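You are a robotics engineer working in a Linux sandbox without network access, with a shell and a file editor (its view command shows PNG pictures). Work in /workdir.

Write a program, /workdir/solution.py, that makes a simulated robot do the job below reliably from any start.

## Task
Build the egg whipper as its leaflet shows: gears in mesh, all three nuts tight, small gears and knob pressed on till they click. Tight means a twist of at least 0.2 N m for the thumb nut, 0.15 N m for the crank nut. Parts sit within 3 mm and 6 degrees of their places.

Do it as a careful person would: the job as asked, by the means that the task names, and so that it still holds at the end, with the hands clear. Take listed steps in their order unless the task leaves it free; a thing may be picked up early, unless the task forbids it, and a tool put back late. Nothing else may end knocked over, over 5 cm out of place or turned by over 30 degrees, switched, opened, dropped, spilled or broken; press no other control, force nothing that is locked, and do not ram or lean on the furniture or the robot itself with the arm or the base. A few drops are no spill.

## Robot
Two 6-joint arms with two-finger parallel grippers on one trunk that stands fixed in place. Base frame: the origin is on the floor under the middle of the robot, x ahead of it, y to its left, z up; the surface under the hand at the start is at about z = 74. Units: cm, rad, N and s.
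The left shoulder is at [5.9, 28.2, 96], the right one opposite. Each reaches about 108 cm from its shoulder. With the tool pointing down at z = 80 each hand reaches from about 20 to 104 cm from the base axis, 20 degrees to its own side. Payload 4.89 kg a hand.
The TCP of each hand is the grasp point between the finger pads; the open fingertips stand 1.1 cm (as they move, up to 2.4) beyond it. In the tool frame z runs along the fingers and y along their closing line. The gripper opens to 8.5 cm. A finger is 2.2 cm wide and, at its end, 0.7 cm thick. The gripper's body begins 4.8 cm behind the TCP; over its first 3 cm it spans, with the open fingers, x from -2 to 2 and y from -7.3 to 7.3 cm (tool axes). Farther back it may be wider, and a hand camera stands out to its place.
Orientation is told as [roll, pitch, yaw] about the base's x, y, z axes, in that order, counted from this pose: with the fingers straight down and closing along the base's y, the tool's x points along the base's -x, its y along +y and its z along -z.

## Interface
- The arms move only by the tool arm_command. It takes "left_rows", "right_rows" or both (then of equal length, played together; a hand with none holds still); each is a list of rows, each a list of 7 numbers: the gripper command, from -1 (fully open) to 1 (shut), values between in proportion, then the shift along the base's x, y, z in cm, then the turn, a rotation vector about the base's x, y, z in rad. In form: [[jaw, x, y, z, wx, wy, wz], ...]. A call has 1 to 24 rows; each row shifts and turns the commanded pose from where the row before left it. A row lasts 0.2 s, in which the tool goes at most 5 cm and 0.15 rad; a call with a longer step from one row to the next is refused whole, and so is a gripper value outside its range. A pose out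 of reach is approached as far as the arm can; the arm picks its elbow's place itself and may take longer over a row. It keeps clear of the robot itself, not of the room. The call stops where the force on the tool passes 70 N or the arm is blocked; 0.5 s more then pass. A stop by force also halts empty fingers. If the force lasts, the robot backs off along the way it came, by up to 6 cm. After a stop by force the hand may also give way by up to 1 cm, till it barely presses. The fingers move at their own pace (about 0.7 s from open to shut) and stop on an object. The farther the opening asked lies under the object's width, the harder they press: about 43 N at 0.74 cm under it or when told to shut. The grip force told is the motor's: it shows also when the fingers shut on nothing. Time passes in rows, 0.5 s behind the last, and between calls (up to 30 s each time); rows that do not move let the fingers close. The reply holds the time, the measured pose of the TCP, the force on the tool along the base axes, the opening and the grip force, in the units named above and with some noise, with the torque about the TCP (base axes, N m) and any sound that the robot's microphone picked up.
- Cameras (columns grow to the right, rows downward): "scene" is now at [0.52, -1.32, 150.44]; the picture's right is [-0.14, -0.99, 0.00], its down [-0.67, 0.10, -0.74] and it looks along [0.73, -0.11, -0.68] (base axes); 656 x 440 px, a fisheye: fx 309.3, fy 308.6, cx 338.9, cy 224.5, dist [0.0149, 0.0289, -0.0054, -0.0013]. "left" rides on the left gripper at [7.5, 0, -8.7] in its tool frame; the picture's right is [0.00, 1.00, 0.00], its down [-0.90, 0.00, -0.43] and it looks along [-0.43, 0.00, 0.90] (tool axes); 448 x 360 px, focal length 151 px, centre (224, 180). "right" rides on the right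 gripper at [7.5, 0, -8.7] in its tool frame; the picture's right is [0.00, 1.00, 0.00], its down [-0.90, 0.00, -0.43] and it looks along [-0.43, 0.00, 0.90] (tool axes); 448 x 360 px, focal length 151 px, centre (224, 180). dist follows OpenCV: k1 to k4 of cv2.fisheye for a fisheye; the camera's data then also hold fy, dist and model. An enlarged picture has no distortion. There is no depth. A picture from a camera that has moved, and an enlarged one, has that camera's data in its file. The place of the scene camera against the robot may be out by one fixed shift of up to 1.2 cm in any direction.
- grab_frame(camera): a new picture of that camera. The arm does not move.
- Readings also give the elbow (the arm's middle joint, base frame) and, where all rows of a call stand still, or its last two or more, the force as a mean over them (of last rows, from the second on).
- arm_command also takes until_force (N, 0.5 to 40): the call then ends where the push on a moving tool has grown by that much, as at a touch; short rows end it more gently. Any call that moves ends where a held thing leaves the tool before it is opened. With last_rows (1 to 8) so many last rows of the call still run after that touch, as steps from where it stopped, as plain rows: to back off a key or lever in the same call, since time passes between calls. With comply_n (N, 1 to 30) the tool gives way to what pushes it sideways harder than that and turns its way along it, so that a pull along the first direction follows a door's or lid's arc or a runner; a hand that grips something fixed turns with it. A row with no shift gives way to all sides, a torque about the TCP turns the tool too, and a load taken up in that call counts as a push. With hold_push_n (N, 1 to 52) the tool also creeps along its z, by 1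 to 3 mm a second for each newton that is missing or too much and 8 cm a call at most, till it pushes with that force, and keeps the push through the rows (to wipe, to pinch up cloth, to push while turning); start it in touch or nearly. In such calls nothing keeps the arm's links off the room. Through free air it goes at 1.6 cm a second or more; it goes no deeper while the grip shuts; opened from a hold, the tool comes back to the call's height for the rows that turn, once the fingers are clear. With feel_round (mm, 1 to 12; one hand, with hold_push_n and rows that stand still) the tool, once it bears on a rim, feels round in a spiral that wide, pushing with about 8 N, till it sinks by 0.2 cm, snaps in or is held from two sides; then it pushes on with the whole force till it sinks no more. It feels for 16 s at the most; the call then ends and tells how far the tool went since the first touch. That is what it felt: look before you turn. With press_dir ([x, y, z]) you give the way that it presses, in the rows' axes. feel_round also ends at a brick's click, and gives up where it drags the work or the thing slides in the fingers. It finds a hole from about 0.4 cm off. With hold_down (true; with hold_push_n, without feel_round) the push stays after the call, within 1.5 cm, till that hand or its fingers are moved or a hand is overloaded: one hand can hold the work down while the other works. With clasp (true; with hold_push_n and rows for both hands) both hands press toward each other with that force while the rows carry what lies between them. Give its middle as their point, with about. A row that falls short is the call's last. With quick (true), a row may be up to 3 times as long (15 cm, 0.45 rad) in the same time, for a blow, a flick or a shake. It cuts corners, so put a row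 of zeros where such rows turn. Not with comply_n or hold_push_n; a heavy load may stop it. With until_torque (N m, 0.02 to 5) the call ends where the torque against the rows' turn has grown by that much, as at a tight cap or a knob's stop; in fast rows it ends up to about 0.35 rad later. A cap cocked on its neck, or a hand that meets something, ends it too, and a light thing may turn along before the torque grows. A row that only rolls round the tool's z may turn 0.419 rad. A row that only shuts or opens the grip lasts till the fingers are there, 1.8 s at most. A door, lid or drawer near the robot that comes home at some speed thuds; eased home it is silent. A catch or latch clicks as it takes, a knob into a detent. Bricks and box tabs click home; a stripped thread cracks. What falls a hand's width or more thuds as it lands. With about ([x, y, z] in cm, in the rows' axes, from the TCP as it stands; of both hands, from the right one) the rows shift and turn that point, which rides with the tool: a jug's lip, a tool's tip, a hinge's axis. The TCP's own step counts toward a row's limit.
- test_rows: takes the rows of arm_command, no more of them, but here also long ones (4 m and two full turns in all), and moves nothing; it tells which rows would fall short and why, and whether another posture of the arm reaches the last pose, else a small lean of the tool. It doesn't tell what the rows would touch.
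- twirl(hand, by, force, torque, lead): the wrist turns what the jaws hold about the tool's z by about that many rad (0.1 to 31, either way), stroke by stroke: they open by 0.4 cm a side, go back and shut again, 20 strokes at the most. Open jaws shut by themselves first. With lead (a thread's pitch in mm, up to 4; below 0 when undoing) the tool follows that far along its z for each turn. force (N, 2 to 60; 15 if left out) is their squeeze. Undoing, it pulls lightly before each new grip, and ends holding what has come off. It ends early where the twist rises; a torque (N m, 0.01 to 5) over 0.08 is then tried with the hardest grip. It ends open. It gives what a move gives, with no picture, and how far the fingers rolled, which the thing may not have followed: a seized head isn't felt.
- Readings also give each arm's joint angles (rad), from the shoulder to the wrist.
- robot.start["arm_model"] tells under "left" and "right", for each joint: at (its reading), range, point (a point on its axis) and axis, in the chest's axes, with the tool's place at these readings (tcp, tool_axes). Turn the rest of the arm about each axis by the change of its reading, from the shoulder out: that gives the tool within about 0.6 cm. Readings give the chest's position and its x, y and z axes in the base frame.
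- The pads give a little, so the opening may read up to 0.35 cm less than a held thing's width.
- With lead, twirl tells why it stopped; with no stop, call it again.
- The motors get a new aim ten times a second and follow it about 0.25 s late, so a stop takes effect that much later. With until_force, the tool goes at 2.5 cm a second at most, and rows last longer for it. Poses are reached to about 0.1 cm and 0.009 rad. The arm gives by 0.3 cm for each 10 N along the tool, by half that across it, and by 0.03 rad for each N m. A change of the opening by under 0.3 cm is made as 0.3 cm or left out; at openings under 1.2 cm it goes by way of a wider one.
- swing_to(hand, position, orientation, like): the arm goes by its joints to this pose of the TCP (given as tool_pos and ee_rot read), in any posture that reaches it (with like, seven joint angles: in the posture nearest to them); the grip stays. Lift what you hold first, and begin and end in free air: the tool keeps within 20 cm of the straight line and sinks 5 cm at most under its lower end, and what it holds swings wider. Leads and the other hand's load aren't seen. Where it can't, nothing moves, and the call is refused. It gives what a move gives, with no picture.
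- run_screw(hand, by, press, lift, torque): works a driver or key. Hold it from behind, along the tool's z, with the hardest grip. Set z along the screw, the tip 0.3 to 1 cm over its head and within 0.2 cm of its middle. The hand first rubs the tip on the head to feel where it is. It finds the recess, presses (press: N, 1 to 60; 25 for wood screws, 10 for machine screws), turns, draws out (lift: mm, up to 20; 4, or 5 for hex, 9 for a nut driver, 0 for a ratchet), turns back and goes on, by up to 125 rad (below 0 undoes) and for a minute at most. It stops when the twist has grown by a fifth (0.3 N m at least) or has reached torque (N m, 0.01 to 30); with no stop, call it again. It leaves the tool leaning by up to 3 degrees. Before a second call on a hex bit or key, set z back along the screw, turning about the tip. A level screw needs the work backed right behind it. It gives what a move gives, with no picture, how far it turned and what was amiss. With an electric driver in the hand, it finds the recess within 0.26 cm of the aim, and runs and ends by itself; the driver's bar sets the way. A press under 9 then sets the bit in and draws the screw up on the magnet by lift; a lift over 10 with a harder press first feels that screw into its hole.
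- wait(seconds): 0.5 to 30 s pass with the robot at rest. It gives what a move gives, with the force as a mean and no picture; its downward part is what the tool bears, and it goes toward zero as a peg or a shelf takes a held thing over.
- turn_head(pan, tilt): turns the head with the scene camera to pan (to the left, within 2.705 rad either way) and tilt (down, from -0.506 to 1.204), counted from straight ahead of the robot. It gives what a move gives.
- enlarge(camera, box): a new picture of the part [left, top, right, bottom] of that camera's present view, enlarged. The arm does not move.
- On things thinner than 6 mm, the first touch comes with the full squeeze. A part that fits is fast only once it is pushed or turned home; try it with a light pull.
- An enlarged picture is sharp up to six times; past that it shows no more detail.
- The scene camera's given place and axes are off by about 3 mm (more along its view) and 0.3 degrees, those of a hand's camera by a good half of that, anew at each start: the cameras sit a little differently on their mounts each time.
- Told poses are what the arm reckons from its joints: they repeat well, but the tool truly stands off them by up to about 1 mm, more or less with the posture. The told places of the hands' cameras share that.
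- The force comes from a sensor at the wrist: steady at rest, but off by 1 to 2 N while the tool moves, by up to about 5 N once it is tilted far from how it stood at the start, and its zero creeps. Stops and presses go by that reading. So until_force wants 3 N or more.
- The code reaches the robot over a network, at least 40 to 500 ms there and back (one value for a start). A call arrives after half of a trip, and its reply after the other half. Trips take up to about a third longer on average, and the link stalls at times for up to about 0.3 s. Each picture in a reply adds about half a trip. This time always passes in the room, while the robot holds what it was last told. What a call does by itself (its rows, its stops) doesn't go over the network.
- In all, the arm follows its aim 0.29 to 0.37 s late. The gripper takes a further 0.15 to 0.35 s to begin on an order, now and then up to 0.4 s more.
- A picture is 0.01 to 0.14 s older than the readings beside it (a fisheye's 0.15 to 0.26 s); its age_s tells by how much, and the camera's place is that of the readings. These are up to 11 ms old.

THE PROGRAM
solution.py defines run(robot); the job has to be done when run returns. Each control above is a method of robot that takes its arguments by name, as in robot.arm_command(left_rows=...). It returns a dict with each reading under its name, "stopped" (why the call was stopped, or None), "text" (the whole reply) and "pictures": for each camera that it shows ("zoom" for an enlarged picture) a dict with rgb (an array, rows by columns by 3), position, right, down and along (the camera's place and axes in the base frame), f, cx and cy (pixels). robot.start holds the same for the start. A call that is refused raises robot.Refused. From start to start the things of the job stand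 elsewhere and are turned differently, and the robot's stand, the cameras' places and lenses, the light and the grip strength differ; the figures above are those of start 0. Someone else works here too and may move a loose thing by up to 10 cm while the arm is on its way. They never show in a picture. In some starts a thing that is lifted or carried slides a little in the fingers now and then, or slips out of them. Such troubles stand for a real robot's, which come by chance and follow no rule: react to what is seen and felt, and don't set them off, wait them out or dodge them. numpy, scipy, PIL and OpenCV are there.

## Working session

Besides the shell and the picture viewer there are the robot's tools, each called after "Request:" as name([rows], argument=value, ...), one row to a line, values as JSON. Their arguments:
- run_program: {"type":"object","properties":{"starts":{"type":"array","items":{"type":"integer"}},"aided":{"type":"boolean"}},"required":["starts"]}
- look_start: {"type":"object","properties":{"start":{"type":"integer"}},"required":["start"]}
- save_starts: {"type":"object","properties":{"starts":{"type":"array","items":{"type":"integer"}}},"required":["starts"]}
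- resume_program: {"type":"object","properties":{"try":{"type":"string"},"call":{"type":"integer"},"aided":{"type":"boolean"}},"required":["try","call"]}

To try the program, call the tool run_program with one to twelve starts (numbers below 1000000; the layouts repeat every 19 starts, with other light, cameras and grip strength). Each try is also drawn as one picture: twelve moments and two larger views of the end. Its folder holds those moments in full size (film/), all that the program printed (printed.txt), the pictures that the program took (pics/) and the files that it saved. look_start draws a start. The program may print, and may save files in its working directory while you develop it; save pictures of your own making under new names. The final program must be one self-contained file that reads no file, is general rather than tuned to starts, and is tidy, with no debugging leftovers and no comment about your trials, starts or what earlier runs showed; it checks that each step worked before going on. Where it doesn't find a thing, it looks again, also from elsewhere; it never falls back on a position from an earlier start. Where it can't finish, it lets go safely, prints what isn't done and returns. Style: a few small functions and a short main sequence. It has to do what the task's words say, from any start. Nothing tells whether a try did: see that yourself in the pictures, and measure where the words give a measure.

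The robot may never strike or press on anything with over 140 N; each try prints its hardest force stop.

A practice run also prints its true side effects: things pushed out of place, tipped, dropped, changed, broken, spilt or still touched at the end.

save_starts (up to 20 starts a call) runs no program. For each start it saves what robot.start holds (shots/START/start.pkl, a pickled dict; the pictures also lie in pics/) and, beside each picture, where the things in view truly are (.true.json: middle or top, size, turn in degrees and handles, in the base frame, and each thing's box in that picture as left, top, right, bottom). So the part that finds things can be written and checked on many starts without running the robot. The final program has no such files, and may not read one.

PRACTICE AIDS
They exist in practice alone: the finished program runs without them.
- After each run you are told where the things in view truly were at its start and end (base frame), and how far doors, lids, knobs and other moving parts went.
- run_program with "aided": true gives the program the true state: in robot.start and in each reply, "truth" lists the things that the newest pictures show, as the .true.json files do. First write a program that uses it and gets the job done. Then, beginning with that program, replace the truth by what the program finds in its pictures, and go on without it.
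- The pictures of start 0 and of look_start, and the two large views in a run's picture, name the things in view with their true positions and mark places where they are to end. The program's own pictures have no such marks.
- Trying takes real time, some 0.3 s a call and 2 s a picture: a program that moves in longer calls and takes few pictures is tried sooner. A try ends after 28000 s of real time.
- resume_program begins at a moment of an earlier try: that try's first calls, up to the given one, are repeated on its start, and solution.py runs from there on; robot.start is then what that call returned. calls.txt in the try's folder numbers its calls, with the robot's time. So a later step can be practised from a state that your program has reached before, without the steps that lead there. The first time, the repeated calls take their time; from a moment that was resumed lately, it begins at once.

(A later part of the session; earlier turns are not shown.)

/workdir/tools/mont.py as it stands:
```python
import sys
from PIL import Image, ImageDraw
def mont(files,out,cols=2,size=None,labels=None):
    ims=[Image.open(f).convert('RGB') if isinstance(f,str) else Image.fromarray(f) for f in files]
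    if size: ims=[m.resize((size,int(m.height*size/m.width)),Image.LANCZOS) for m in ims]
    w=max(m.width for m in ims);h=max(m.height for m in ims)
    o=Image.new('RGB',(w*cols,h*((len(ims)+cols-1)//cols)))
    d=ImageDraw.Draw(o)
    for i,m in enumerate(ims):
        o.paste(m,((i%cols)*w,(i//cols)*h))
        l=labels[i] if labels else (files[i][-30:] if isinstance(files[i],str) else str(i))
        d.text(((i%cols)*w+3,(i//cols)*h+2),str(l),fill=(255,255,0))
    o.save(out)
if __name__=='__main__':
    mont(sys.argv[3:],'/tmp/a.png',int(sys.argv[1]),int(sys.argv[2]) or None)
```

```bash
cd /workdir; for s in 1 4 7 9; do echo "== $s"; grep -nE "DROP|INSPECT|Trouble|RECOVERED|FAILED" runs/040_start$s/log.txt | cut -c1-200 | tail -22; done
```

```text
== 1
377:!! Trouble: the bridge has moved.
388:  INSPECT bridge False [ 53.657 -29.946  73.984] tilt 0 TRUE [([60.4, -26.0, 74.4], 180)]
397:  INSPECT bridge True [ 60.367 -24.2    74.094] tilt 7 TRUE [([60.4, -26.0, 74.4], 180)]
402:!! Trouble: the bridge is not in the fingers.
410:  INSPECT bridge False [ 60.42  -24.188  75.   ] tilt 0 TRUE [([60.5, -23.8, 74.4], 180)]
419:  INSPECT bridge True [ 60.575 -19.562  73.956] tilt 0 TRUE [([60.5, -23.8, 74.4], 180)]
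474:!! Trouble: the right arm stopped: stopped in row 4 (right hand): the held thing left the tool; the commanded pose is now the measured one.
484:  INSPECT bridge False [52.253 -2.031 75.   ] tilt 0 TRUE [([55.2, -3.3, 86.5], 155)]
494:  INSPECT bridge True [105.881  60.664  76.67 ] tilt 45 TRUE [([55.2, -3.3, 86.5], 155)]
496:!! Trouble: the bridge cannot be gripped where it lies.
503:  INSPECT bridge False [105.881  60.664  76.67 ] tilt 45 TRUE [([55.2, -3.3, 86.5], 155)]
512:  INSPECT bridge True [105.616  60.592  76.969] tilt 45 TRUE [([55.2, -3.3, 86.5], 155)]
514:!! Trouble: the bridge cannot be gripped where it lies.
518:  INSPECT bridge False [105.616  60.592  76.969] tilt 45 TRUE [([55.2, -3.3, 86.5], 155)]
524:  INSPECT bridge True [105.036  60.496  77.761] tilt 51 TRUE [([55.2, -3.3, 86.5], 155)]
526:!! Trouble: the bridge cannot be gripped where it lies.
530:  INSPECT bridge False [105.036  60.496  77.761] tilt 51 TRUE [([55.2, -3.3, 86.5], 155)]
535:  INSPECT bridge False [102.427  56.393  77.546] tilt 29 TRUE [([55.2, -3.3, 86.5], 155)]
539:  INSPECT bridge False [70.639 53.167 76.253] tilt 22 TRUE [([55.2, -3.3, 86.5], 155)]
542:  INSPECT bridge False [70.551 55.015 74.12 ] tilt 33 TRUE [([55.2, -3.3, 86.5], 155)]
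543:!! Trouble: the bridge cannot be found.
544:FAILED
== 4
412:  INSPECT sleeve False [46.97   7.73  84.593] tilt 90 TRUE [([58.5, 8.6, 74.9], 90)]
413:  INSPECT sleeve False [97.615 19.957 74.88 ] tilt 90 TRUE [([58.5, 8.6, 74.9], 90)]
430:  INSPECT sleeve False [100.61  -20.365  74.   ] tilt 0 TRUE [([58.2, -3.2, 85.1], 0)]
437:  INSPECT sleeve False [ 28.269 -45.713  74.88 ] tilt 90 TRUE [([58.2, -3.2, 85.1], 0)]
438:  INSPECT sleeve False [ 88.554 -17.41   74.   ] tilt 0 TRUE [([58.2, -3.2, 85.1], 0)]
449:  INSPECT sleeve False [29.044 45.367 74.88 ] tilt 90 TRUE [([58.5, 8.6, 74.9], 90)]
480:  INSPECT sleeve False [85.053 14.219 74.   ] tilt 0 TRUE [([58.5, 8.6, 74.9], 90)]
510:  INSPECT sleeve True [49.844  2.802 84.174] tilt 83 TRUE [([58.5, 8.6, 74.9], 90)]
526:!! Trouble: the left arm stopped: stopped in row 4 (left hand): the held thing left the tool; the commanded pose is now the measured one.
538:  INSPECT sleeve False [44.595 -5.539 74.88 ] tilt 90 TRUE [([58.2, -3.2, 85.1], 0)]
559:  INSPECT sleeve True [76.937  2.646 74.855] tilt 90 TRUE [([58.5, 8.6, 74.9], 90)]
620:  INSPECT sleeve False [ 40.609 -14.877  74.88 ] tilt 90 TRUE [([58.2, -3.2, 85.1], 0)]
684:  INSPECT sleeve True [ 35.06  -15.182  74.453] tilt 88 TRUE [([58.2, -3.2, 85.1], 0)]
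692:!! Trouble: the fingers met something beside the sleeve.
758:  INSPECT sleeve True [ 35.126 -11.689  74.91 ] tilt 90 TRUE [([58.2, -3.2, 85.1], 0)]
764:!! Trouble: the sleeve has moved.
826:  INSPECT sleeve False [ 35.126 -11.689  74.91 ] tilt 90 TRUE [([58.2, -3.2, 85.1], 0)]
835:  INSPECT sleeve False [ 28.717 -46.491  74.88 ] tilt 90 TRUE [([58.2, -3.2, 85.1], 0)]
836:  INSPECT sleeve False [85.029 -5.869 74.   ] tilt 0 TRUE [([58.2, -3.2, 85.1], 0)]
899:  INSPECT sleeve True [ 35.183 -14.995  74.267] tilt 100 TRUE [([58.2, -3.2, 85.1], 0)]
901:!! Trouble: the sleeve cannot be gripped where it lies.
902:FAILED
== 7
1034:  INSPECT crank nut True [62.608 12.023 75.273] tilt 90 TRUE []
1041:!! Trouble: the fingers met something beside the crank nut.
1075:  INSPECT crank nut True [62.618 12.032 75.251] tilt 90 TRUE []
1082:!! Trouble: the fingers met something beside the crank nut.
1102:  INSPECT crank nut True [62.626 12.022 75.292] tilt 90 TRUE []
1150:  INSPECT crank nut True [38.88   8.138 75.23 ] tilt 90 TRUE []
1158:!! Trouble: the fingers met something beside the crank nut.
1193:  INSPECT crank nut True [38.899  8.146 75.245] tilt 90 TRUE []
1201:!! Trouble: the fingers met something beside the crank nut.
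1236:  INSPECT crank nut True [38.888  8.144 75.178] tilt 90 TRUE []
1250:!! Trouble: the crank nut cannot be brought there as it is held.
1285:  INSPECT crank nut True [38.002  8.251 75.41 ] tilt 91 TRUE []
1292:!! Trouble: the fingers met something beside the crank nut.
1326:  INSPECT crank nut True [37.998  8.226 75.327] tilt 91 TRUE []
1333:!! Trouble: the fingers met something beside the crank nut.
1367:  INSPECT crank nut True [37.98   8.242 75.363] tilt 92 TRUE []
1419:  INSPECT crank nut True [37.452  7.802 75.267] tilt 90 TRUE []
1426:!! Trouble: the fingers met something beside the crank nut.
1453:  INSPECT crank nut True [37.55   7.731 75.299] tilt 92 TRUE []
1505:  INSPECT crank nut True [36.897  7.539 75.24 ] tilt 90 TRUE []
1512:!! Trouble: the fingers met something beside the crank nut.
1513:FAILED
== 9
915:RECOVERED 0 x in 183 s
924:!! Trouble: the right arm stopped: stopped in row 8 (right hand): the held thing left the tool; the commanded pose is now the measured one.
937:  INSPECT funnel False [ 65.405 -13.465  74.   ] tilt 0 TRUE [([69.2, -28.3, 77.3], 180)]
946:  INSPECT funnel True [ 69.083 -28.27   80.687] tilt 180 TRUE [([69.2, -28.3, 77.3], 180)]
948:!! Trouble: the funnel cannot be gripped where it lies.
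959:  INSPECT funnel True [ 69.106 -28.303  80.776] tilt 180 TRUE [([69.2, -28.3, 77.3], 180)]
961:!! Trouble: the funnel cannot be gripped where it lies.
972:  INSPECT funnel True [ 69.108 -28.291  80.774] tilt 180 TRUE [([69.2, -28.3, 77.3], 180)]
974:!! Trouble: the funnel cannot be gripped where it lies.
985:  INSPECT funnel True [ 69.091 -28.281  80.807] tilt 180 TRUE [([69.2, -28.3, 77.3], 180)]
987:!! Trouble: the funnel cannot be gripped where it lies.
998:  INSPECT funnel True [ 69.116 -28.264  80.793] tilt 180 TRUE [([69.2, -28.3, 77.3], 180)]
1000:!! Trouble: the funnel cannot be gripped where it lies.
1011:  INSPECT funnel True [ 69.109 -28.275  80.766] tilt 180 TRUE [([69.2, -28.3, 77.3], 180)]
1013:!! Trouble: the funnel cannot be gripped where it lies.
1024:  INSPECT funnel True [ 69.12  -28.277  80.741] tilt 180 TRUE [([69.2, -28.3, 77.3], 180)]
1026:!! Trouble: the funnel cannot be gripped where it lies.
1037:  INSPECT funnel True [ 69.118 -28.284  80.761] tilt 180 TRUE [([69.2, -28.3, 77.3], 180)]
1039:!! Trouble: the funnel cannot be gripped where it lies.
1050:  INSPECT funnel True [ 69.12  -28.272  80.738] tilt 180 TRUE [([69.2, -28.3, 77.3], 180)]
1052:!! Trouble: the funnel cannot be gripped where it lies.
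1053:FAILED
```

```bash
cd /workdir; cat tools/dev.py; cat tools/vv.py; cat tools/load.py
```

```text
# ======== development harness (not part of the final program)
import pickle as _pk, time as _tm, os as _os, sys as _sys
np.set_printoptions(precision=3, suppress=True, linewidth=170)
class _Robot:
    def __init__(s, r): s._r, s.n, s.start, s.Refused, s.truth, s.t = r, 0, r.start, r.Refused, [], 0
    def __getattr__(s, name):
        f = getattr(s._r, name)
        def call(**k):
            out = f(**k); s.n += 1; s.t = out.get('time') or getattr(s, 't', 0); s.truth = out.get('truth') or getattr(s, 'truth', [])
            print('#%d' % (s.n + _BASECALL[0]), name, out['text'], file=_FULL, flush=True)
            side = 'left' if 'left_rows' in k or k.get('hand') == 'left' else 'right'
            opts = {a: b for a, b in k.items() if not a.endswith('_rows')}
            first = out['text'].split('\n')
            sound = [(a, b if len(str(b)) < 300 else '') for a, b in out.items() if not a.startswith(('left', 'right', 'chest', 'head', 'time', 'text', 'stopped', 'pictures', 'truth'))]
            if name in ('arm_command', 'twirl', 'wait') and ((opts and opts != {'until_force': 5.0}) or out['stopped'] or sound or name != 'arm_command'):
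                log('  #%d r%.0f %s %s z=%.2f F=%s M=%s open=%.2f %s %s' % (s.n + _BASECALL[0], _tm.time() - _T0, name[:5], opts, out[side + '_tool_pos'][2], np.round(out[side + '_contact_force'], 1), np.round(out[side + '_moment'], 2), out[side + '_opening'], (out['stopped'] or '').replace('the force on the tool changed by as much as was asked; the commanded pose now lies on the row', 'FORCE').split("'s line")[0][:260], sound or ''))
            s.last = out
            return out
        return call
_LOG = open('log.txt', 'w'); _FULL = open('full.txt', 'w')
def log(*a): print(*a, file=_LOG, flush=True)
_N = [0]
def _draw(views, kind, frame, edges, tag, bodies=[]):
    for v in views[-1:]:
        im = v.rgb.clip(0, 255).astype('u1').copy(); uv, n, ok = v.outline(placed(frame, visible(v, edges, frame, bodies + [(kind.blocks, frame)])))
        for a in uv[ok]: cv2.circle(im, tuple(int(x) for x in a * 16), 14, (0, 255, 0), -1, cv2.LINE_AA, 4)
        cv2.putText(im, tag, (3, 14), 0, .5, (255, 0, 255), 1); cv2.imwrite('v%03d.jpg' % _N[0], im[..., ::-1])
_refine = refine
def refine(views, kind, frame, spread, bodies, search=None, axes=shift(), above=-1.0):
    F, sup = _refine(views, kind, frame, spread, bodies, search, axes, above); _N[0] += 1; edges = kind.edges[kind.edges[:, 2] > above]
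    log('  v%03d fit %s n=%d sup=%.2f at %s d=%s tilt=%s dyaw=%.3f' % (_N[0], kind.name, len(views), sup, F[:3, 3], (F - frame)[:3, 3] @ axes[:3, :3], F[:2, 2], turn_of(F @ inv(frame))[2]))
    _draw(views, kind, F, kind.edges if edges is None else edges, '%d %s %.2f' % (_N[0], kind.name, sup), bodies)
    if _KEEP: _pk.dump(([(v.rgb.clip(0,255).astype('u1'), v.eye, v.axes, v.focal, v.centre, v.tool, v.gripper) for v in views], kind.name, frame, spread, bodies, F), open('f%03d.pkl' % _N[0], 'wb'))
    return F, sup
_KEEP = True
_KINDS = {k.name: k for k in SEARCH_ORDER}
def save_state(b, name):
    st = dict(things=[(t.kind.name, t.pose, t.mounted) for t in b.things], area=b.area, head=b.head_mount, call=b.robot.n + _BASECALL[0],
              arms=[(a.mount, a.jaw, (a.aim, a.drift), b.things.index(a.load) if a.load else None, a.hold) for a in b.arms])
    _pk.dump(st, open('state_%s.pkl' % name, 'wb')); log('== %s done: call %d t=%s real=%.0f' % (name, st['call'], b.robot.t, _tm.time() - _T0))
_BASECALL = [0]; _T0 = _tm.time()
def load_state(b, path):
    st = _pk.load(open(path, 'rb')); b.things = [Thing(_KINDS[n], p, m) for n, p, m in st['things']]; b.area = st['area']; b.head_mount = st['head']; _BASECALL[0] = st['call']
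    for a, (m, j, aim, l, h) in zip(b.arms, st['arms']): a.mount, a.jaw, (a.aim, a.drift), a.load, a.hold = m, j, aim, None if l is None else b.things[l], h

_TRUE = {'base': 'whipper base', 'bowl': 'whipper bowl', 'deck': 'gear deck', 'bridge': 'bridge plate', 'sleeve': 'spacer sleeve', 'crank': 'crank arm', 'strainer': 'yolk strainer', 'knob': 'crank knob'}
def _base(b): return [t for t in b.things if t.kind is BASE][0]
def tru(b, word):
    for t in b.robot.truth:
        w = moved(inv(_base(b).pose), array([t['centre']]))[0]
        if t['name'] == _TRUE.get(word, word) and norm(w[:2]) < 13: log('   TRUE', t['name'], 'W', w, 'yaw', t['yaw'], 'tilt', t.get('tilt'), t.get('foot_top_z'))
def snap(b, name, point=None, half=40):
    """scene camera close-up"""
    p = b.robot.grab_frame(camera='scene')['pictures']['scene'] if not hasattr(b, '_cam') else b._cam; b._cam = p
    q = array([p['right'], p['down'], p['along']]) @ ((_base(b).pose[:3, 3] + 10 * UP if point is None else point) - p['position'])
    r = np.hypot(*q[:2]); u = array([p['cx'], p['cy']]) + p['f'] * np.arctan2(r, q[2]) * q[:2] / r
    z = b.robot.enlarge(camera='scene', box=[int(x) for x in (*(u - half), *(u + half))])['pictures']['zoom']
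    cv2.imwrite(name + '.jpg', z['rgb'][..., ::-1])
import traceback as _tb, builtins as _bi
cv2.setNumThreads(1)
def print(*a, **k):
    _bi.print(*a, **k)
    if not k: log('!!', *a)
_ALL_STEPS = list(STEPS); _RESUME = None; _STOP = 99
_mount, _take_stock, _run, _pick, _lower_into, _line_up, _set_down, _overview = mount, take_stock, run, pick, lower_into, line_up, set_down, overview
def mount(b, step):
    i = [s is step for s in _ALL_STEPS].index(True)
    if i >= _STOP: raise SystemExit
    log('-- step', i, step.kind.name, 'call', b.robot.n + _BASECALL[0])
    _mount(b, step); tru(b, step.kind.name)
    if step.kind is THUMB_NUT: tru(b, 'base'); tru(b, 'bridge')
    save_state(b, 's%02d' % i)
def take_stock(b):
    if _RESUME:
        load_state(b, _RESUME); b.first_view = _first_view(_os.path.dirname(_RESUME))
        if _LATER:
            _BASECALL[0] = _LATER[0]; b.dropped |= set(_LATER[1])
            for a in b.arms: a.drift = shift(); a.read(b.robot.start); a.aim = a.tool
        return
    _take_stock(b); log('stock', ' '.join('%s(%.0f,%.0f)' % (t.kind.name, *t.pose[:2, 3]) for t in b.things), 'head', b.head_mount[:2, 3]); save_state(b, 'cal')
def pick(b, arm, thing, tool, v):
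    log('  pick', arm.side, thing.kind.name, thing.pose[:3, 3], 'tilt %.0f' % np.degrees(np.arccos(-tool[2, 2]))); _pick(b, arm, thing, tool, v); log('  held open=%.2f' % arm.opening)
def lower_into(arm, seat, step):
    log('  lined', (arm.load.pose - seat)[:2, 3], turn_of(arm.load.pose @ inv(seat)) * 1000); ok = _lower_into(arm, seat, step)
    log('  left', (arm.tool @ arm.hold - seat)[:3, 3], ok); return ok
def set_down(b, arm, places):
    t = arm.load; _set_down(b, arm, places); log('  set down at', t.pose[:3, 3], 'axis', t.pose[:3, 2])
def overview(b):
    v = _overview(b); _N[0] += 1; cv2.imwrite('v%03d.jpg' % _N[0], v.rgb.clip(0, 255).astype('u1')[..., ::-1]); log('  v%03d overview' % _N[0]); return v
def run(robot):
    try: _run(_Robot(robot))
    except SystemExit: pass
    except Exception: log(_tb.format_exc()); _bi.print(_tb.format_exc()[-400:])
    log('END cpu %.0f real %.0f' % (_tm.process_time(), _tm.time() - _T0))
_LATER = None
def _first_view(d):
    import glob, json
    P = [dict(json.load(open(f.replace('.png', '.json'))), rgb=cv2.imread(f)[..., ::-1]) for f in sorted(glob.glob(d + '/pics/*_zoom.png'))[:6]]
    for p in P: p.setdefault('f', p.get('fx'))
    return View(mosaic(P)).thumbnail()
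def resume(run, state, call=None, dropped=(), stop=99):
    """state: 'cal' or 'sNN'"""
    global _RESUME, STEPS, _LATER, _STOP
    _LATER = call and (call, dropped); _STOP = stop
    _RESUME = '/workdir/runs/%s/state_%s.pkl' % (run, state); STEPS = _ALL_STEPS[0 if state == 'cal' else int(state[1:]) + 1:]
"""vv.py RUN start/n start/n ... -> /tmp/vv.png montage of overlay pics"""
import sys,cv2,glob,numpy as np
def path(a):
    s,n=a.split('/'); return f'/workdir/runs/{int(sys.argv[1]):03d}_start{s}/'+(f'v{int(n):03d}.jpg' if n.isdigit() else n+'.jpg')
ims=[cv2.imread(path(a)) for a in sys.argv[2:]]
W,H=(336,270) if len(ims)>6 else (448,360)
def fit(im):
    s=min(W/im.shape[1],H/im.shape[0]); im=cv2.resize(im,None,fx=s,fy=s,interpolation=cv2.INTER_AREA); o=np.zeros((H,W,3),'u1'); o[:im.shape[0],:im.shape[1]]=im[:H,:W]; return o
ims=[fit(i) for i in ims]; c=min(4 if len(ims)>6 else 3,len(ims))
while len(ims)%c: ims.append(ims[0]*0)
cv2.imwrite('/tmp/vv.png',np.vstack([np.hstack(ims[i:i+c]) for i in range(0,len(ims),c)]))
"""exec the src files into a namespace for offline tests"""
import glob,sys,pickle,json,time
sys.path.insert(0,'/workdir/tools')
from mont import mont
for _f in sorted(glob.glob('/workdir/src/[0-9]*.py')):
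    exec(compile(open(_f).read(),_f,'exec'),globals())
np.set_printoptions(precision=3,suppress=True,linewidth=160)
def saved(s): return pickle.load(open(glob.glob(f'/workdir/runs/00[67]_start{19+s}/sv.pkl')[0],'rb'))
NAMES={'whipper base':'base','whipper bowl':'bowl','gear deck':'deck','bridge plate':'bridge','spacer sleeve':'sleeve','crank arm':'crank','yolk strainer':'strainer','crank knob':'knob'}
def truth(s):
    T={}
    for f in glob.glob(f'/workdir/shots/{s}/pics/*.true.json'):
        for t in json.load(open(f))['things']: T[t['name'],tuple(t['centre'])]=dict(t,name=NAMES.get(t['name'],t['name']))
    return list(T.values())
def draw(v,E,im=None,z=1,col=(0,255,0)):
    if im is None: im=cv2.resize(v.rgb.clip(0,255).astype('u1'),None,fx=z,fy=z,interpolation=cv2.INTER_CUBIC)
    uv,n,ok=v.outline(E)
    for a in uv[ok]: cv2.circle(im,tuple(int(x) for x in ((a+.5)*z-.5)*16),16,col,-1,cv2.LINE_AA,4)
    return im
KINDS={k.name:k for k in SEARCH_ORDER}
def fitfile(run,n):
    vs,name,frame,spread,bodies,F=pickle.load(open(glob.glob(f'/workdir/runs/{run:03d}_*')[0]+f'/f{n:03d}.pkl','rb')); out=[]
    for rgb,eye,axes,focal,centre,tool,gr in vs:
        v=View.__new__(View); v.rgb=rgb.astype('f4'); v.eye,v.axes,v.focal,v.centre,v.tool,v.gripper=eye,axes,focal,centre,tool,gr; v.open=np.ones(rgb.shape[:2],'f4'); v.cache={}; out.append(v)
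    return out,KINDS[name],frame,spread,bodies,F
def radial(v,F,z,r0,r1,a0=0,a1=2*pi,x=0,y=0,n=360,m=120):
    a=np.linspace(a0,a1,n); r=np.linspace(r0,r1,m)
    P=np.stack([x+r[:,None]*np.cos(a),y+r[:,None]*np.sin(a),z+0*r[:,None]*a],-1)
    return sample(v.rgb,v.project(moved(F,P.reshape(-1,3))).reshape(m,n,2)).clip(0,255).astype('u1')
def refit(run,n,spread=None,search=None,z=1,axes=shift()):
    vs,k,fr,sp,b,F=fitfile(run,n); G,sup=refine(vs,k,fr,sp if spread is None else spread,b,search,axes)
    print(run,n,k.name,'sup %.2f'%sup,G[:3,3],'vs old',(G-F)[:3,3],G[:2,2])
    return draw(vs[-1],placed(G,visible(vs[-1],k.edges,G,b+[(k.blocks,G)])),z=z)
def ff(run,s,n):
    vs,name,frame,spread,bodies,F=pickle.load(open(f'/workdir/runs/{run:03d}_start{s}/f{n:03d}.pkl','rb'))[:6]; out=[]
    for rgb,eye,axes,focal,centre,tool,gr in vs:
        v=View.__new__(View); v.rgb=rgb.astype('f4'); v.eye,v.axes,v.focal,v.centre,v.tool,v.gripper=eye,axes,focal,centre,tool,gr; v.open=np.ones(rgb.shape[:2],'f4'); v.cache={}; out.append(v)
    return out,KINDS[name],frame,spread,bodies,F
def viewfile(f):
    v=View.__new__(View); rgb,v.eye,v.axes,v.focal,v.centre,v.tool,v.gripper=pickle.load(open(f,'rb')); v.rgb=rgb.astype('f4'); v.open=np.ones(rgb.shape[:2],'f4'); v.cache={}; return v
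def sheet(ims,cols=4,size=(448,360)):
    ims=[cv2.resize(i,size) for i in ims]
    while len(ims)%cols: ims.append(0*ims[0])
    cv2.imwrite('/tmp/vv.png',np.vstack([np.hstack(ims[i:i+cols]) for i in range(0,len(ims),cols)])[...,::-1])
def picview(path):
    j=json.load(open(path.replace('.png','.json'))); j['rgb']=cv2.imread(path)[...,::-1]
    return j
class R:
    start={s+k:v for s,p in(('left',[38,53,112]),('right',[38,-53,112])) for k,v in (('_tool_pos',p),('_ee_rot',[0,0,0]),('_opening',8.5),('_contact_force',[0,0,0]),('_moment',[0,0,0]))}
def bench_of(run,s,state='cal'):
    st=pickle.load(open(f'/workdir/runs/{run:03d}_start{s}/state_{state}.pkl','rb')); b=Bench(R); b.area=st['area']
    b.things=[Thing(KINDS[n],p,m) for n,p,m in st['things']]; return b
def told(p,r): return pose(p,Rotation.from_euler('xyz',r).as_rotvec())@DOWN
def overviews(run,s):
    """file lists of all the mosaics of a try"""
    F=[f for f in sorted(glob.glob(f'/workdir/runs/{run:03d}_start{s}/pics/*_zoom.json'),key=lambda f:int(f.split('/')[-1].split('_')[0])) if json.load(open(f))['position'][2]>140]
    return [F[i:i+6] for i in range(0,len(F),6)]
def overview_of(files):
    P=[picview(f.replace('.json','.png')) for f in files]
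    for p in P: p.setdefault('f',p.get('fx'))
    return View(mosaic(P))
```

```bash
cd /workdir; sed -n 335,400p runs/040_start1/log.txt | cut -c1-170 | grep -v "fit bridge n=1 sup=0.[0-4]" | head -50; echo; sed -n 1195,1260p runs/040_start7/log.txt | cut -c1-200 | grep -v "n=[12] sup=0.[0-7]"
```

```text
  lined [-0.037  0.033] [1.14  3.121 4.033]
  #376 r865 arm_c {'until_force': 6.0} z=92.67 F=[-0.5  0.6  0.8] M=[-0.05  0.1  -0.03] open=5.80 stopped in row 13 (left hand): FORCE 
  #377 r867 arm_c {'until_force': 6.0} z=92.66 F=[-0.6  0.   0.5] M=[ 0.03  0.05 -0.01] open=5.80 stopped in row 3 (left hand): FORCE 
  #378 r875 arm_c {'hold_push_n': 8, 'press_dir': [0, 0, -1]} z=92.65 F=[-1.5 -0.1  6.8] M=[-0.22  0.27 -0.02] open=5.80  
  #379 r895 arm_c {'hold_push_n': 8, 'press_dir': [0, 0, -1], 'feel_round': 3} z=90.26 F=[-1.  -0.6  0.2] M=[-0.03 -0.06 -0.03] open=5.80 stopped in row 2 (left hand): it
  #380 r918 arm_c {'hold_push_n': 8, 'press_dir': [0, 0, -1], 'feel_round': 3} z=88.92 F=[-0.3 -0.2  0.5] M=[ 0.1   0.05 -0.02] open=5.80 stopped in row 2 (left hand): it
  left [-0.041 -0.016  7.416] False
!! Trouble: the bridge does not go in.
  #382 r923 wait {'seconds': 0.5} z=112.01 F=[-0.6 -0.5  0.2] M=[ 0.08 -0.14 -0.03] open=2.60  
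  #383 r924 wait {'seconds': 0.5} z=112.01 F=[-0.4 -0.6  0. ] M=[ 0.1  -0.11 -0.03] open=2.60  
  v203 overview
  v205 fit bridge n=1 sup=0.55 at [ 38.14   54.862 109.955] d=[-0.1    0.009 -0.031] tilt=[-0.116 -0.021] dyaw=0.000
  v206 fit bridge n=1 sup=0.61 at [ 38.054  54.866 109.959] d=[-0.014  0.013 -0.035] tilt=[-0.124 -0.029] dyaw=0.001
  v207 fit bridge n=1 sup=0.59 at [ 38.051  54.868 109.945] d=[-0.012  0.015 -0.021] tilt=[-0.126 -0.022] dyaw=0.001
  #394 r953 arm_c {'until_force': 12} z=78.08 F=[ 0.4  0.4 -0.7] M=[-0.06  0.08  0.02] open=5.80  
  v208 fit bridge n=1 sup=0.55 at [ 53.445 -30.059  76.021] d=[-0.003  0.002  0.001] tilt=[-0.008 -0.003] dyaw=0.001
  v209 fit bridge n=1 sup=0.64 at [ 53.526 -30.058  76.054] d=[-0.08   0.003 -0.04 ] tilt=[-0.03  -0.002] dyaw=-0.002
  v210 fit bridge n=1 sup=0.66 at [ 53.513 -30.058  76.03 ] d=[-0.069  0.003 -0.015] tilt=[-0.034  0.016] dyaw=-0.002
  v211 fit bridge n=1 sup=0.64 at [ 53.51  -30.061  76.03 ] d=[-0.067  0.    -0.014] tilt=[-0.035  0.016] dyaw=-0.002
  #397 r957 arm_c {'until_force': 5.0} z=76.21 F=[ 0.2  0.2 -1.3] M=[-0.01  0.05  0.01] open=5.80 stopped in row 10 (left hand): FORCE 
  set down at [ 53.414 -29.939  75.   ] axis [0. 0. 1.]
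-- step 9 bridge call 399
  v212 fit bridge n=1 sup=0.66 at [ 53.444 -30.057  74.924] d=[ 0.03  -0.118 -0.076] tilt=[ 0.068 -0.025] dyaw=0.011
  v213 fit bridge n=1 sup=0.67 at [ 53.612 -30.134  74.62 ] d=[-0.075 -0.202  0.678] tilt=[ 0.073 -0.026] dyaw=0.021
  v214 fit bridge n=2 sup=0.70 at [ 53.657 -29.946  73.984] d=[ 0.213  0.111 -0.94 ] tilt=[ 0.003 -0.005] dyaw=-0.010
  v215 fit bridge n=1 sup=0.77 at [ 53.646 -29.961  73.988] d=[-0.011 -0.015  0.004] tilt=[ 0.003 -0.005] dyaw=0.001
  v216 fit bridge n=1 sup=0.75 at [ 53.673 -29.932  73.992] d=[0.017 0.014 0.008] tilt=[ 0.004 -0.005] dyaw=-0.001
  v217 fit bridge n=2 sup=0.71 at [ 53.667 -29.944  74.011] d=[ 0.056  0.19  -0.609] tilt=[ 0.007 -0.001] dyaw=-0.024
  v218 fit bridge n=1 sup=0.73 at [ 53.663 -29.967  74.014] d=[-0.004 -0.023  0.003] tilt=[ 0.007 -0.001] dyaw=0.002
  v219 fit bridge n=1 sup=0.75 at [ 53.671 -29.932  74.016] d=[0.003 0.012 0.005] tilt=[ 0.007 -0.001] dyaw=0.000
  v220 fit bridge n=2 sup=0.73 at [ 53.668 -29.941  73.989] d=[ 0.224  0.116 -0.935] tilt=[ 0.006 -0.001] dyaw=-0.011
  v221 fit bridge n=1 sup=0.76 at [ 53.652 -29.964  73.991] d=[-0.016 -0.023  0.002] tilt=[ 0.006 -0.001] dyaw=0.002
  v222 fit bridge n=1 sup=0.75 at [ 53.674 -29.928  73.999] d=[0.006 0.012 0.01 ] tilt=[ 0.006 -0.001] dyaw=-0.000
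  v223 fit bridge n=2 sup=0.70 at [ 53.668 -29.942  74.016] d=[ 0.056  0.192 -0.604] tilt=[ 0.007 -0.002] dyaw=-0.024
  v224 fit bridge n=1 sup=0.73 at [ 53.664 -29.966  74.017] d=[-0.003 -0.024  0.001] tilt=[ 0.008 -0.002] dyaw=0.002
  v225 fit bridge n=1 sup=0.73 at [ 53.67  -29.931  74.02 ] d=[0.002 0.011 0.004] tilt=[ 0.008 -0.002] dyaw=0.000
  INSPECT bridge True [ 53.657 -29.946  73.984] tilt 0 TRUE [([53.6, -31.7, 74.4], 180)]
  pick right bridge [ 53.657 -29.946  73.984] tilt 0
  #410 r978 arm_c {'until_force': 12} z=79.26 F=[-0.4 -0.7  0.4] M=[ 0.09 -0.11 -0.02] open=7.15  
  v226 fit bridge n=2 sup=0.17 at [ 53.648 -29.965  74.006] d=[-0.008 -0.019  0.022] tilt=[ 0.007 -0.001] dyaw=0.002
!! Trouble: the bridge has moved.
  #412 r979 wait {'seconds': 0.5} z=79.23 F=[-0.2 -0.3  0.3] M=[ 0.05 -0.09 -0.03] open=7.15  
  #413 r980 wait {'seconds': 0.5} z=79.23 F=[-0.4 -0.1  0.3] M=[ 0.01 -0.11 -0.03] open=7.15  
-- step 9 bridge call 413
  INSPECT bridge False [ 53.657 -29.946  73.984] tilt 0 TRUE [([60.4, -26.0, 74.4], 180)]
  v235 overview
  v236 fit bridge n=1 sup=0.67 at [ 60.303 -24.161  74.234] d=[-0.016  0.015  0.283] tilt=[ 0.005 -0.014] dyaw=-0.002
  v237 fit bridge n=2 sup=0.54 at [ 60.367 -24.2    74.094] d=[ 0.064 -0.04  -0.141] tilt=[ 0.004 -0.123] dyaw=0.003
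  v238 fit bridge n=1 sup=0.58 at [ 60.358 -24.169  74.101] d=[-0.009  0.032  0.007] tilt=[ 0.005 -0.122] dyaw=0.006
  v239 fit bridge n=1 sup=0.65 at [ 60.365 -24.205  74.097] d=[-0.002 -0.004  0.003] tilt=[ 0.004 -0.123] dyaw=-0.000

  pick left crank nut [38.899  8.146 75.245] tilt 39
  #1130 r2433 arm_c {'until_force': 12} z=80.89 F=[1.9 1.4 4.8] M=[ 0.25  0.08 -0.12] open=3.84  
  #1133 r2437 arm_c {'until_force': 5.0} z=77.83 F=[2.2 1.8 5.6] M=[ 0.23  0.08 -0.11] open=3.84 stopped in row 8 (left hand): FORCE 
  #1134 r2438 arm_c {'until_force': 5.0} z=77.83 F=[2.2 1.7 5.5] M=[ 0.24  0.08 -0.11] open=3.84 stopped in row 2 (left hand): FORCE 
!! Trouble: the fingers met something beside the crank nut.
  #1136 r2440 wait {'seconds': 0.5} z=112.02 F=[ 0.1  0.1 -1.1] M=[-0.05 -0.01  0.01] open=3.87  
  #1137 r2442 wait {'seconds': 0.5} z=112.02 F=[ 0.5 -0.1 -0.8] M=[-0.03  0.03  0.01] open=3.87  
-- step 13 crank nut call 1137
  v878 fit crank nut n=1 sup=0.83 at [38.83   8.16  75.259] d=[-0.02   0.002  0.018] tilt=[0.252 0.968] dyaw=0.015
  v879 fit crank nut n=1 sup=0.82 at [38.823  8.164 75.23 ] d=[ 0.247 -0.068  0.02 ] tilt=[0.253 0.967] dyaw=0.006
  v882 fit crank nut n=1 sup=0.85 at [38.826  8.167 75.233] d=[-0.448  0.117  0.023] tilt=[0.258 0.966] dyaw=-0.009
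  v886 fit crank nut n=1 sup=0.80 at [38.882  8.144 75.182] d=[-0.006 -0.     0.004] tilt=[0.248 0.969] dyaw=0.001
  v889 fit crank nut n=1 sup=0.85 at [38.885  8.148 75.186] d=[ 0.002 -0.002  0.005] tilt=[0.252 0.968] dyaw=0.001
  v892 fit crank nut n=1 sup=0.82 at [38.881  8.145 75.193] d=[-0.005  0.     0.004] tilt=[0.249 0.969] dyaw=0.001
  v897 fit crank nut n=2 sup=0.81 at [38.85   8.15  75.205] d=[ 0.02  -0.01  -0.055] tilt=[0.277 0.961] dyaw=-0.025
  v898 fit crank nut n=1 sup=0.87 at [38.854  8.149 75.211] d=[ 0.003 -0.001  0.006] tilt=[0.277 0.96 ] dyaw=-0.001
  v899 fit crank nut n=1 sup=0.81 at [38.846  8.152 75.204] d=[-0.004  0.002 -0.001] tilt=[0.276 0.961] dyaw=0.000
  v901 fit crank nut n=1 sup=0.89 at [38.834  8.157 75.215] d=[ 0.008 -0.002  0.003] tilt=[0.283 0.959] dyaw=0.000
  v904 fit crank nut n=1 sup=0.89 at [38.825  8.158 75.233] d=[ 0.    -0.     0.005] tilt=[0.282 0.959] dyaw=0.001
  INSPECT crank nut True [38.888  8.144 75.178] tilt 90 TRUE []
  v909 overview
  pick left crank nut [38.888  8.144 75.178] tilt 0
  #1159 r2486 arm_c {'until_force': 12} z=81.13 F=[-0.6  0.5  2.5] M=[-0.07 -0.09  0.  ] open=6.24  
  v910 fit crank nut n=2 sup=0.82 at [38.889  8.14  75.188] d=[ 0.    -0.004  0.01 ] tilt=[0.248 0.969] dyaw=0.001
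  held open=2.69
!! Trouble: the crank nut cannot be brought there as it is held.
  #1167 r2505 wait {'seconds': 0.5} z=112.02 F=[ 0.4  0.2 -0.5] M=[-0.07  0.02  0.01] open=3.87  
  #1168 r2507 wait {'seconds': 0.5} z=112.02 F=[ 0.4 -0.2 -0.4] M=[-0.02  0.02  0.01] open=3.87  
  #1170 r2515 arm_c {'until_force': 5.0} z=76.68 F=[0.  0.2 3. ] M=[-0.04 -0.09 -0.02] open=2.69 stopped in row 16 (left hand): FORCE 
  #1171 r2517 arm_c {'until_force': 5.0} z=76.68 F=[-0.1  0.8  3.5] M=[-0.06 -0.03 -0.01] open=2.69 stopped in row 2 (left hand): FORCE 
-- step 13 crank nut call 1173
  v920 fit crank nut n=1 sup=0.85 at [38.03   8.248 75.21 ] d=[ 0.283 -0.027 -0.   ] tilt=[0.072 0.997] dyaw=0.020
  v923 fit crank nut n=1 sup=0.80 at [38.034  8.25  75.217] d=[ 0.009 -0.018  0.007] tilt=[0.071 0.998] dyaw=0.008
```

```bash
cd /workdir; grep -nE "pick |fit crank nut n=2 sup=0.[89].*|FORCE|Trouble|DROP|overview|set down" runs/040_start7/log.txt | awk -F: '$1>980 && $1<1210' | grep -v "fit crank" | cut -c1-190; grep -n -B1 -A4 "pick left crank nut" runs/040_start7/log.txt | grep " v[0-9]* fit" | cut -c1-110
```

```text
982:  #945 r2161 arm_c {'until_force': 6.0} z=93.36 F=[ 0.2 -0.5  0.3] M=[ 0.02 -0.03  0.02] open=1.98 stopped in row 13 (right hand): FORCE 
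990:  pick left crank nut [78.562 10.08  74.003] tilt 0
996:DROP 0 crank nut at [65.596 -4.645 96.811] call 962
997:!! Trouble: dropped on purpose.
1017:  v733 overview
1035:  v750 overview
1036:  pick left crank nut [62.608 12.023 75.273] tilt 39
1039:  #1014 r2251 arm_c {'until_force': 5.0} z=77.80 F=[0.1 1.1 4.2] M=[ 0.24  0.09 -0.04] open=3.87 stopped in row 9 (left hand): FORCE 
1040:  #1015 r2252 arm_c {'until_force': 5.0} z=77.80 F=[0.5 1.1 3.9] M=[ 0.23  0.13 -0.07] open=3.87 stopped in row 2 (left hand): FORCE 
1041:!! Trouble: the fingers met something beside the crank nut.
1076:  v782 overview
1077:  pick left crank nut [62.618 12.032 75.251] tilt 39
1080:  #1042 r2290 arm_c {'until_force': 5.0} z=77.84 F=[0.8 0.7 4.2] M=[ 0.24  0.11 -0.09] open=3.87 stopped in row 8 (left hand): FORCE 
1081:  #1043 r2291 arm_c {'until_force': 5.0} z=77.84 F=[0.7 1.3 4.7] M=[ 0.16  0.09 -0.09] open=3.87 stopped in row 2 (left hand): FORCE 
1082:!! Trouble: the fingers met something beside the crank nut.
1103:  v800 overview
1104:  pick left crank nut [62.626 12.022 75.292] tilt 0
1118:  #1078 r2360 arm_c {'until_force': 5.0} z=76.87 F=[-0.4  0.4  2.9] M=[ 0.12 -0.04 -0.01] open=2.69 stopped in row 11 (left hand): FORCE 
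1119:  set down at [38.832  8.273 75.21 ] axis [0.272 0.962 0.   ]
1151:  v841 overview
1152:  pick left crank nut [38.88   8.138 75.23 ] tilt 39
1156:  #1104 r2398 arm_c {'until_force': 5.0} z=77.83 F=[1.8 1.1 5.6] M=[ 0.28  0.06 -0.1 ] open=3.84 stopped in row 8 (left hand): FORCE 
1157:  #1105 r2399 arm_c {'until_force': 5.0} z=77.84 F=[1.6 1.2 5.4] M=[ 0.29  0.   -0.07] open=3.84 stopped in row 2 (left hand): FORCE 
1158:!! Trouble: the fingers met something beside the crank nut.
1194:  v875 overview
1195:  pick left crank nut [38.899  8.146 75.245] tilt 39
1199:  #1133 r2437 arm_c {'until_force': 5.0} z=77.83 F=[2.2 1.8 5.6] M=[ 0.23  0.08 -0.11] open=3.84 stopped in row 8 (left hand): FORCE 
1200:  #1134 r2438 arm_c {'until_force': 5.0} z=77.83 F=[2.2 1.7 5.5] M=[ 0.24  0.08 -0.11] open=3.84 stopped in row 2 (left hand): FORCE 
1201:!! Trouble: the fingers met something beside the crank nut.
989-  v715 fit crank nut n=1 sup=1.00 at [78.562 10.08  74.003] d=[-0.005 -0.01   0.003] tilt=[-0. -0.] dyaw=-
992-  v716 fit crank nut n=2 sup=1.00 at [78.561 10.089 74.015] d=[-0.     0.009  0.011] tilt=[-0. -0.] dyaw=-
993-  v717 fit crank nut n=1 sup=0.94 at [78.571 10.007 74.016] d=[-0.002 -0.037 -0.013] tilt=[-0.003  0.003] 
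1038-  v751 fit crank nut n=2 sup=0.82 at [62.624 12.029 75.22 ] d=[ 0.016  0.007 -0.053] tilt=[-0.245  0.97 ]
1079-  v783 fit crank nut n=2 sup=0.84 at [62.615 12.034 75.246] d=[-0.003  0.002 -0.004] tilt=[-0.243  0.97 ]
1106-  v801 fit crank nut n=2 sup=0.84 at [62.634 12.006 75.291] d=[ 0.009 -0.016 -0.001] tilt=[-0.252  0.968]
1107-  v802 fit crank nut n=1 sup=0.19 at [62.654 12.009 75.283] d=[-0.005 -0.027 -0.013] tilt=[-0.254  0.967]
1108-  v803 fit crank nut n=1 sup=0.31 at [62.525 11.899 74.798] d=[ 0.121 -0.142  0.472] tilt=[-0.265  0.964]
1154-  v842 fit crank nut n=2 sup=0.55 at [38.802  8.164 75.23 ] d=[-0.078  0.026 -0.   ] tilt=[0.277 0.961] d
1155-  v843 fit crank nut n=1 sup=0.84 at [38.869  8.21  75.228] d=[-0.01   0.073 -0.001] tilt=[0.281 0.96 ] d
1197-  v876 fit crank nut n=2 sup=0.68 at [38.85   8.158 75.241] d=[-0.049  0.011 -0.003] tilt=[0.267 0.964] d
1198-  v877 fit crank nut n=1 sup=0.66 at [38.863  8.166 75.248] d=[-0.036  0.02   0.003] tilt=[0.258 0.966] d
1240-  v910 fit crank nut n=2 sup=0.82 at [38.889  8.14  75.188] d=[ 0.    -0.004  0.01 ] tilt=[0.248 0.969] d
1241-  v911 fit crank nut n=1 sup=0.32 at [38.932  7.909 75.169] d=[-0.001 -0.233 -0.002] tilt=[0.25  0.968] d
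1242-  v912 fit crank nut n=1 sup=0.30 at [38.427  7.988 75.12 ] d=[ 0.503 -0.146  0.043] tilt=[0.247 0.969] d
1289-  v949 fit crank nut n=2 sup=0.77 at [38.009  8.252 75.401] d=[ 0.007  0.001 -0.009] tilt=[0.097 0.995] d
1330-  v981 fit crank nut n=2 sup=0.89 at [38.009  8.223 75.322] d=[ 0.011 -0.003 -0.005] tilt=[0.101 0.995] d
1371-  v1013 fit crank nut n=2 sup=0.86 at [37.99   8.239 75.356] d=[ 0.01  -0.003 -0.008] tilt=[0.103 0.994] 
1372-  v1014 fit crank nut n=1 sup=0.24 at [38.023  8.229 75.381] d=[-0.008 -0.012 -0.015] tilt=[0.106 0.994] 
1373-  v1015 fit crank nut n=1 sup=0.29 at [38.121  8.38  76.045] d=[-0.024  0.168 -0.679] tilt=[0.109 0.994] 
1423-  v1058 fit crank nut n=2 sup=0.88 at [37.461  7.798 75.28 ] d=[ 0.009 -0.004  0.013] tilt=[0.468 0.884] 
1457-  v1083 fit crank nut n=2 sup=0.78 at [37.551  7.731 75.307] d=[ 0.001 -0.     0.008] tilt=[0.47  0.882] 
1458-  v1084 fit crank nut n=1 sup=0.26 at [37.464  7.694 75.315] d=[ 0.001 -0.078  0.001] tilt=[0.466 0.884] 
1459-  v1085 fit crank nut n=1 sup=0.39 at [37.799  7.192 75.161] d=[-0.602 -0.083  0.158] tilt=[0.457 0.889] 
1509-  v1128 fit crank nut n=2 sup=0.85 at [36.9    7.537 75.268] d=[ 0.004 -0.002  0.027] tilt=[0.822 0.569] 
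```

```bash
cd /workdir; python3 tools/vv.py 40 7/751 7/783 7/802 7/842 7/843 7/877 7/910 7/911 7/949
```

```text
(no output)
```

View /tmp/vv.png

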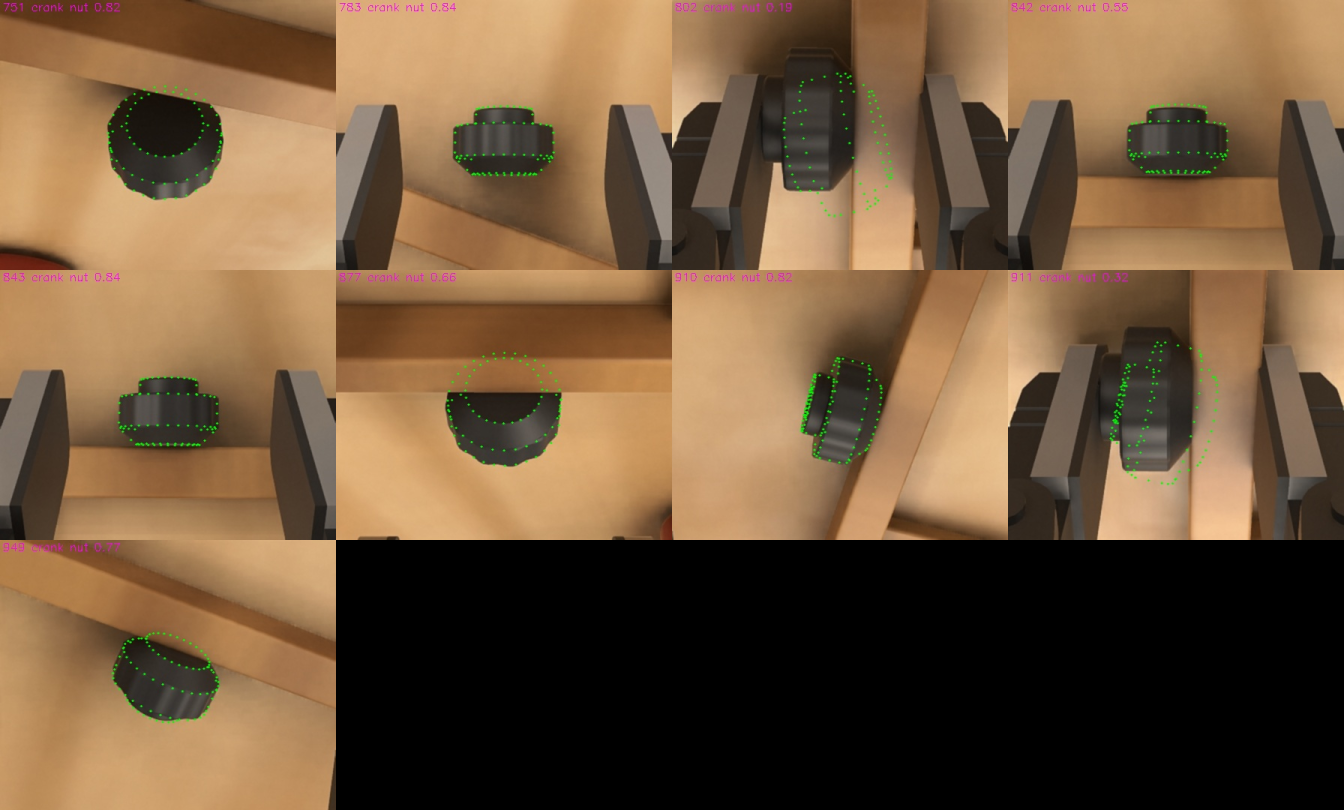

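```bash
cd /workdir; for s in 1 4 7 9 13 16; do echo "== $s: $(grep -E 'DROP|RECOVERED|FAILED|left the tool' runs/040_start$s/log.txt | grep -v '^  #' | sed -E 's/DROP 0 (.*) at .*/D:\1/; s/RECOVERED 0 x in ([0-9]*) s/ok\1/; s/.*left the tool.*/SLIP/' | tr '\n' ' ')"; done; echo; grep -nE "pick |FORCE|Trouble|DROP|overview|set down|INSPECT|sup=0.[7-9]" runs/040_start4/log.txt | awk -F: '$1>375 && $1<570' | cut -c1-150 | grep -v "n=1 sup" | head -60
```

```text
== 1: D:large gear ok127 D:bridge SLIP FAILED 
== 4: D:small gear ok78 D:large gear ok93 D:sleeve SLIP FAILED 
== 7: ok71 D:small gear ok113 D:large gear ok191 D:sleeve ok72 D:sleeve ok502 D:thumb nut ok271 D:crank ok108 D:crank nut FAILED 
== 9: D:beater ok64 D:small gear ok83 D:large gear ok57 D:sleeve ok77 D:sleeve ok214 D:thumb nut ok226 SLIP ok231 D:crank ok82 D:knob ok183 SLIP FAILED 
== 13: D:small gear ok65 D:small gear ok62 SLIP SLIP SLIP ok197 D:thumb nut SLIP ok458 D:crank ok98 D:knob SLIP ok657 
== 16: D:small gear ok96 D:sleeve ok139 D:thumb nut ok259 ok513 D:crank nut ok379 D:knob ok461 

412:  INSPECT sleeve False [46.97   7.73  84.593] tilt 90 TRUE [([58.5, 8.6, 74.9], 90)]
413:  INSPECT sleeve False [97.615 19.957 74.88 ] tilt 90 TRUE [([58.5, 8.6, 74.9], 90)]
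430:  INSPECT sleeve False [100.61  -20.365  74.   ] tilt 0 TRUE [([58.2, -3.2, 85.1], 0)]
437:  INSPECT sleeve False [ 28.269 -45.713  74.88 ] tilt 90 TRUE [([58.2, -3.2, 85.1], 0)]
438:  INSPECT sleeve False [ 88.554 -17.41   74.   ] tilt 0 TRUE [([58.2, -3.2, 85.1], 0)]
449:  INSPECT sleeve False [29.044 45.367 74.88 ] tilt 90 TRUE [([58.5, 8.6, 74.9], 90)]
480:  INSPECT sleeve False [85.053 14.219 74.   ] tilt 0 TRUE [([58.5, 8.6, 74.9], 90)]
510:  INSPECT sleeve True [49.844  2.802 84.174] tilt 83 TRUE [([58.5, 8.6, 74.9], 90)]
511:  v385 overview
512:  pick left sleeve [49.844  2.802 84.174] tilt 0
526:!! Trouble: the left arm stopped: stopped in row 4 (left hand): the held thing left the tool; the commanded pose is now the measured one.
538:  INSPECT sleeve False [44.595 -5.539 74.88 ] tilt 90 TRUE [([58.2, -3.2, 85.1], 0)]
539:  v404 overview
559:  INSPECT sleeve True [76.937  2.646 74.855] tilt 90 TRUE [([58.5, 8.6, 74.9], 90)]
560:  v424 overview
561:  pick right sleeve [76.937  2.646 74.855] tilt 0
```

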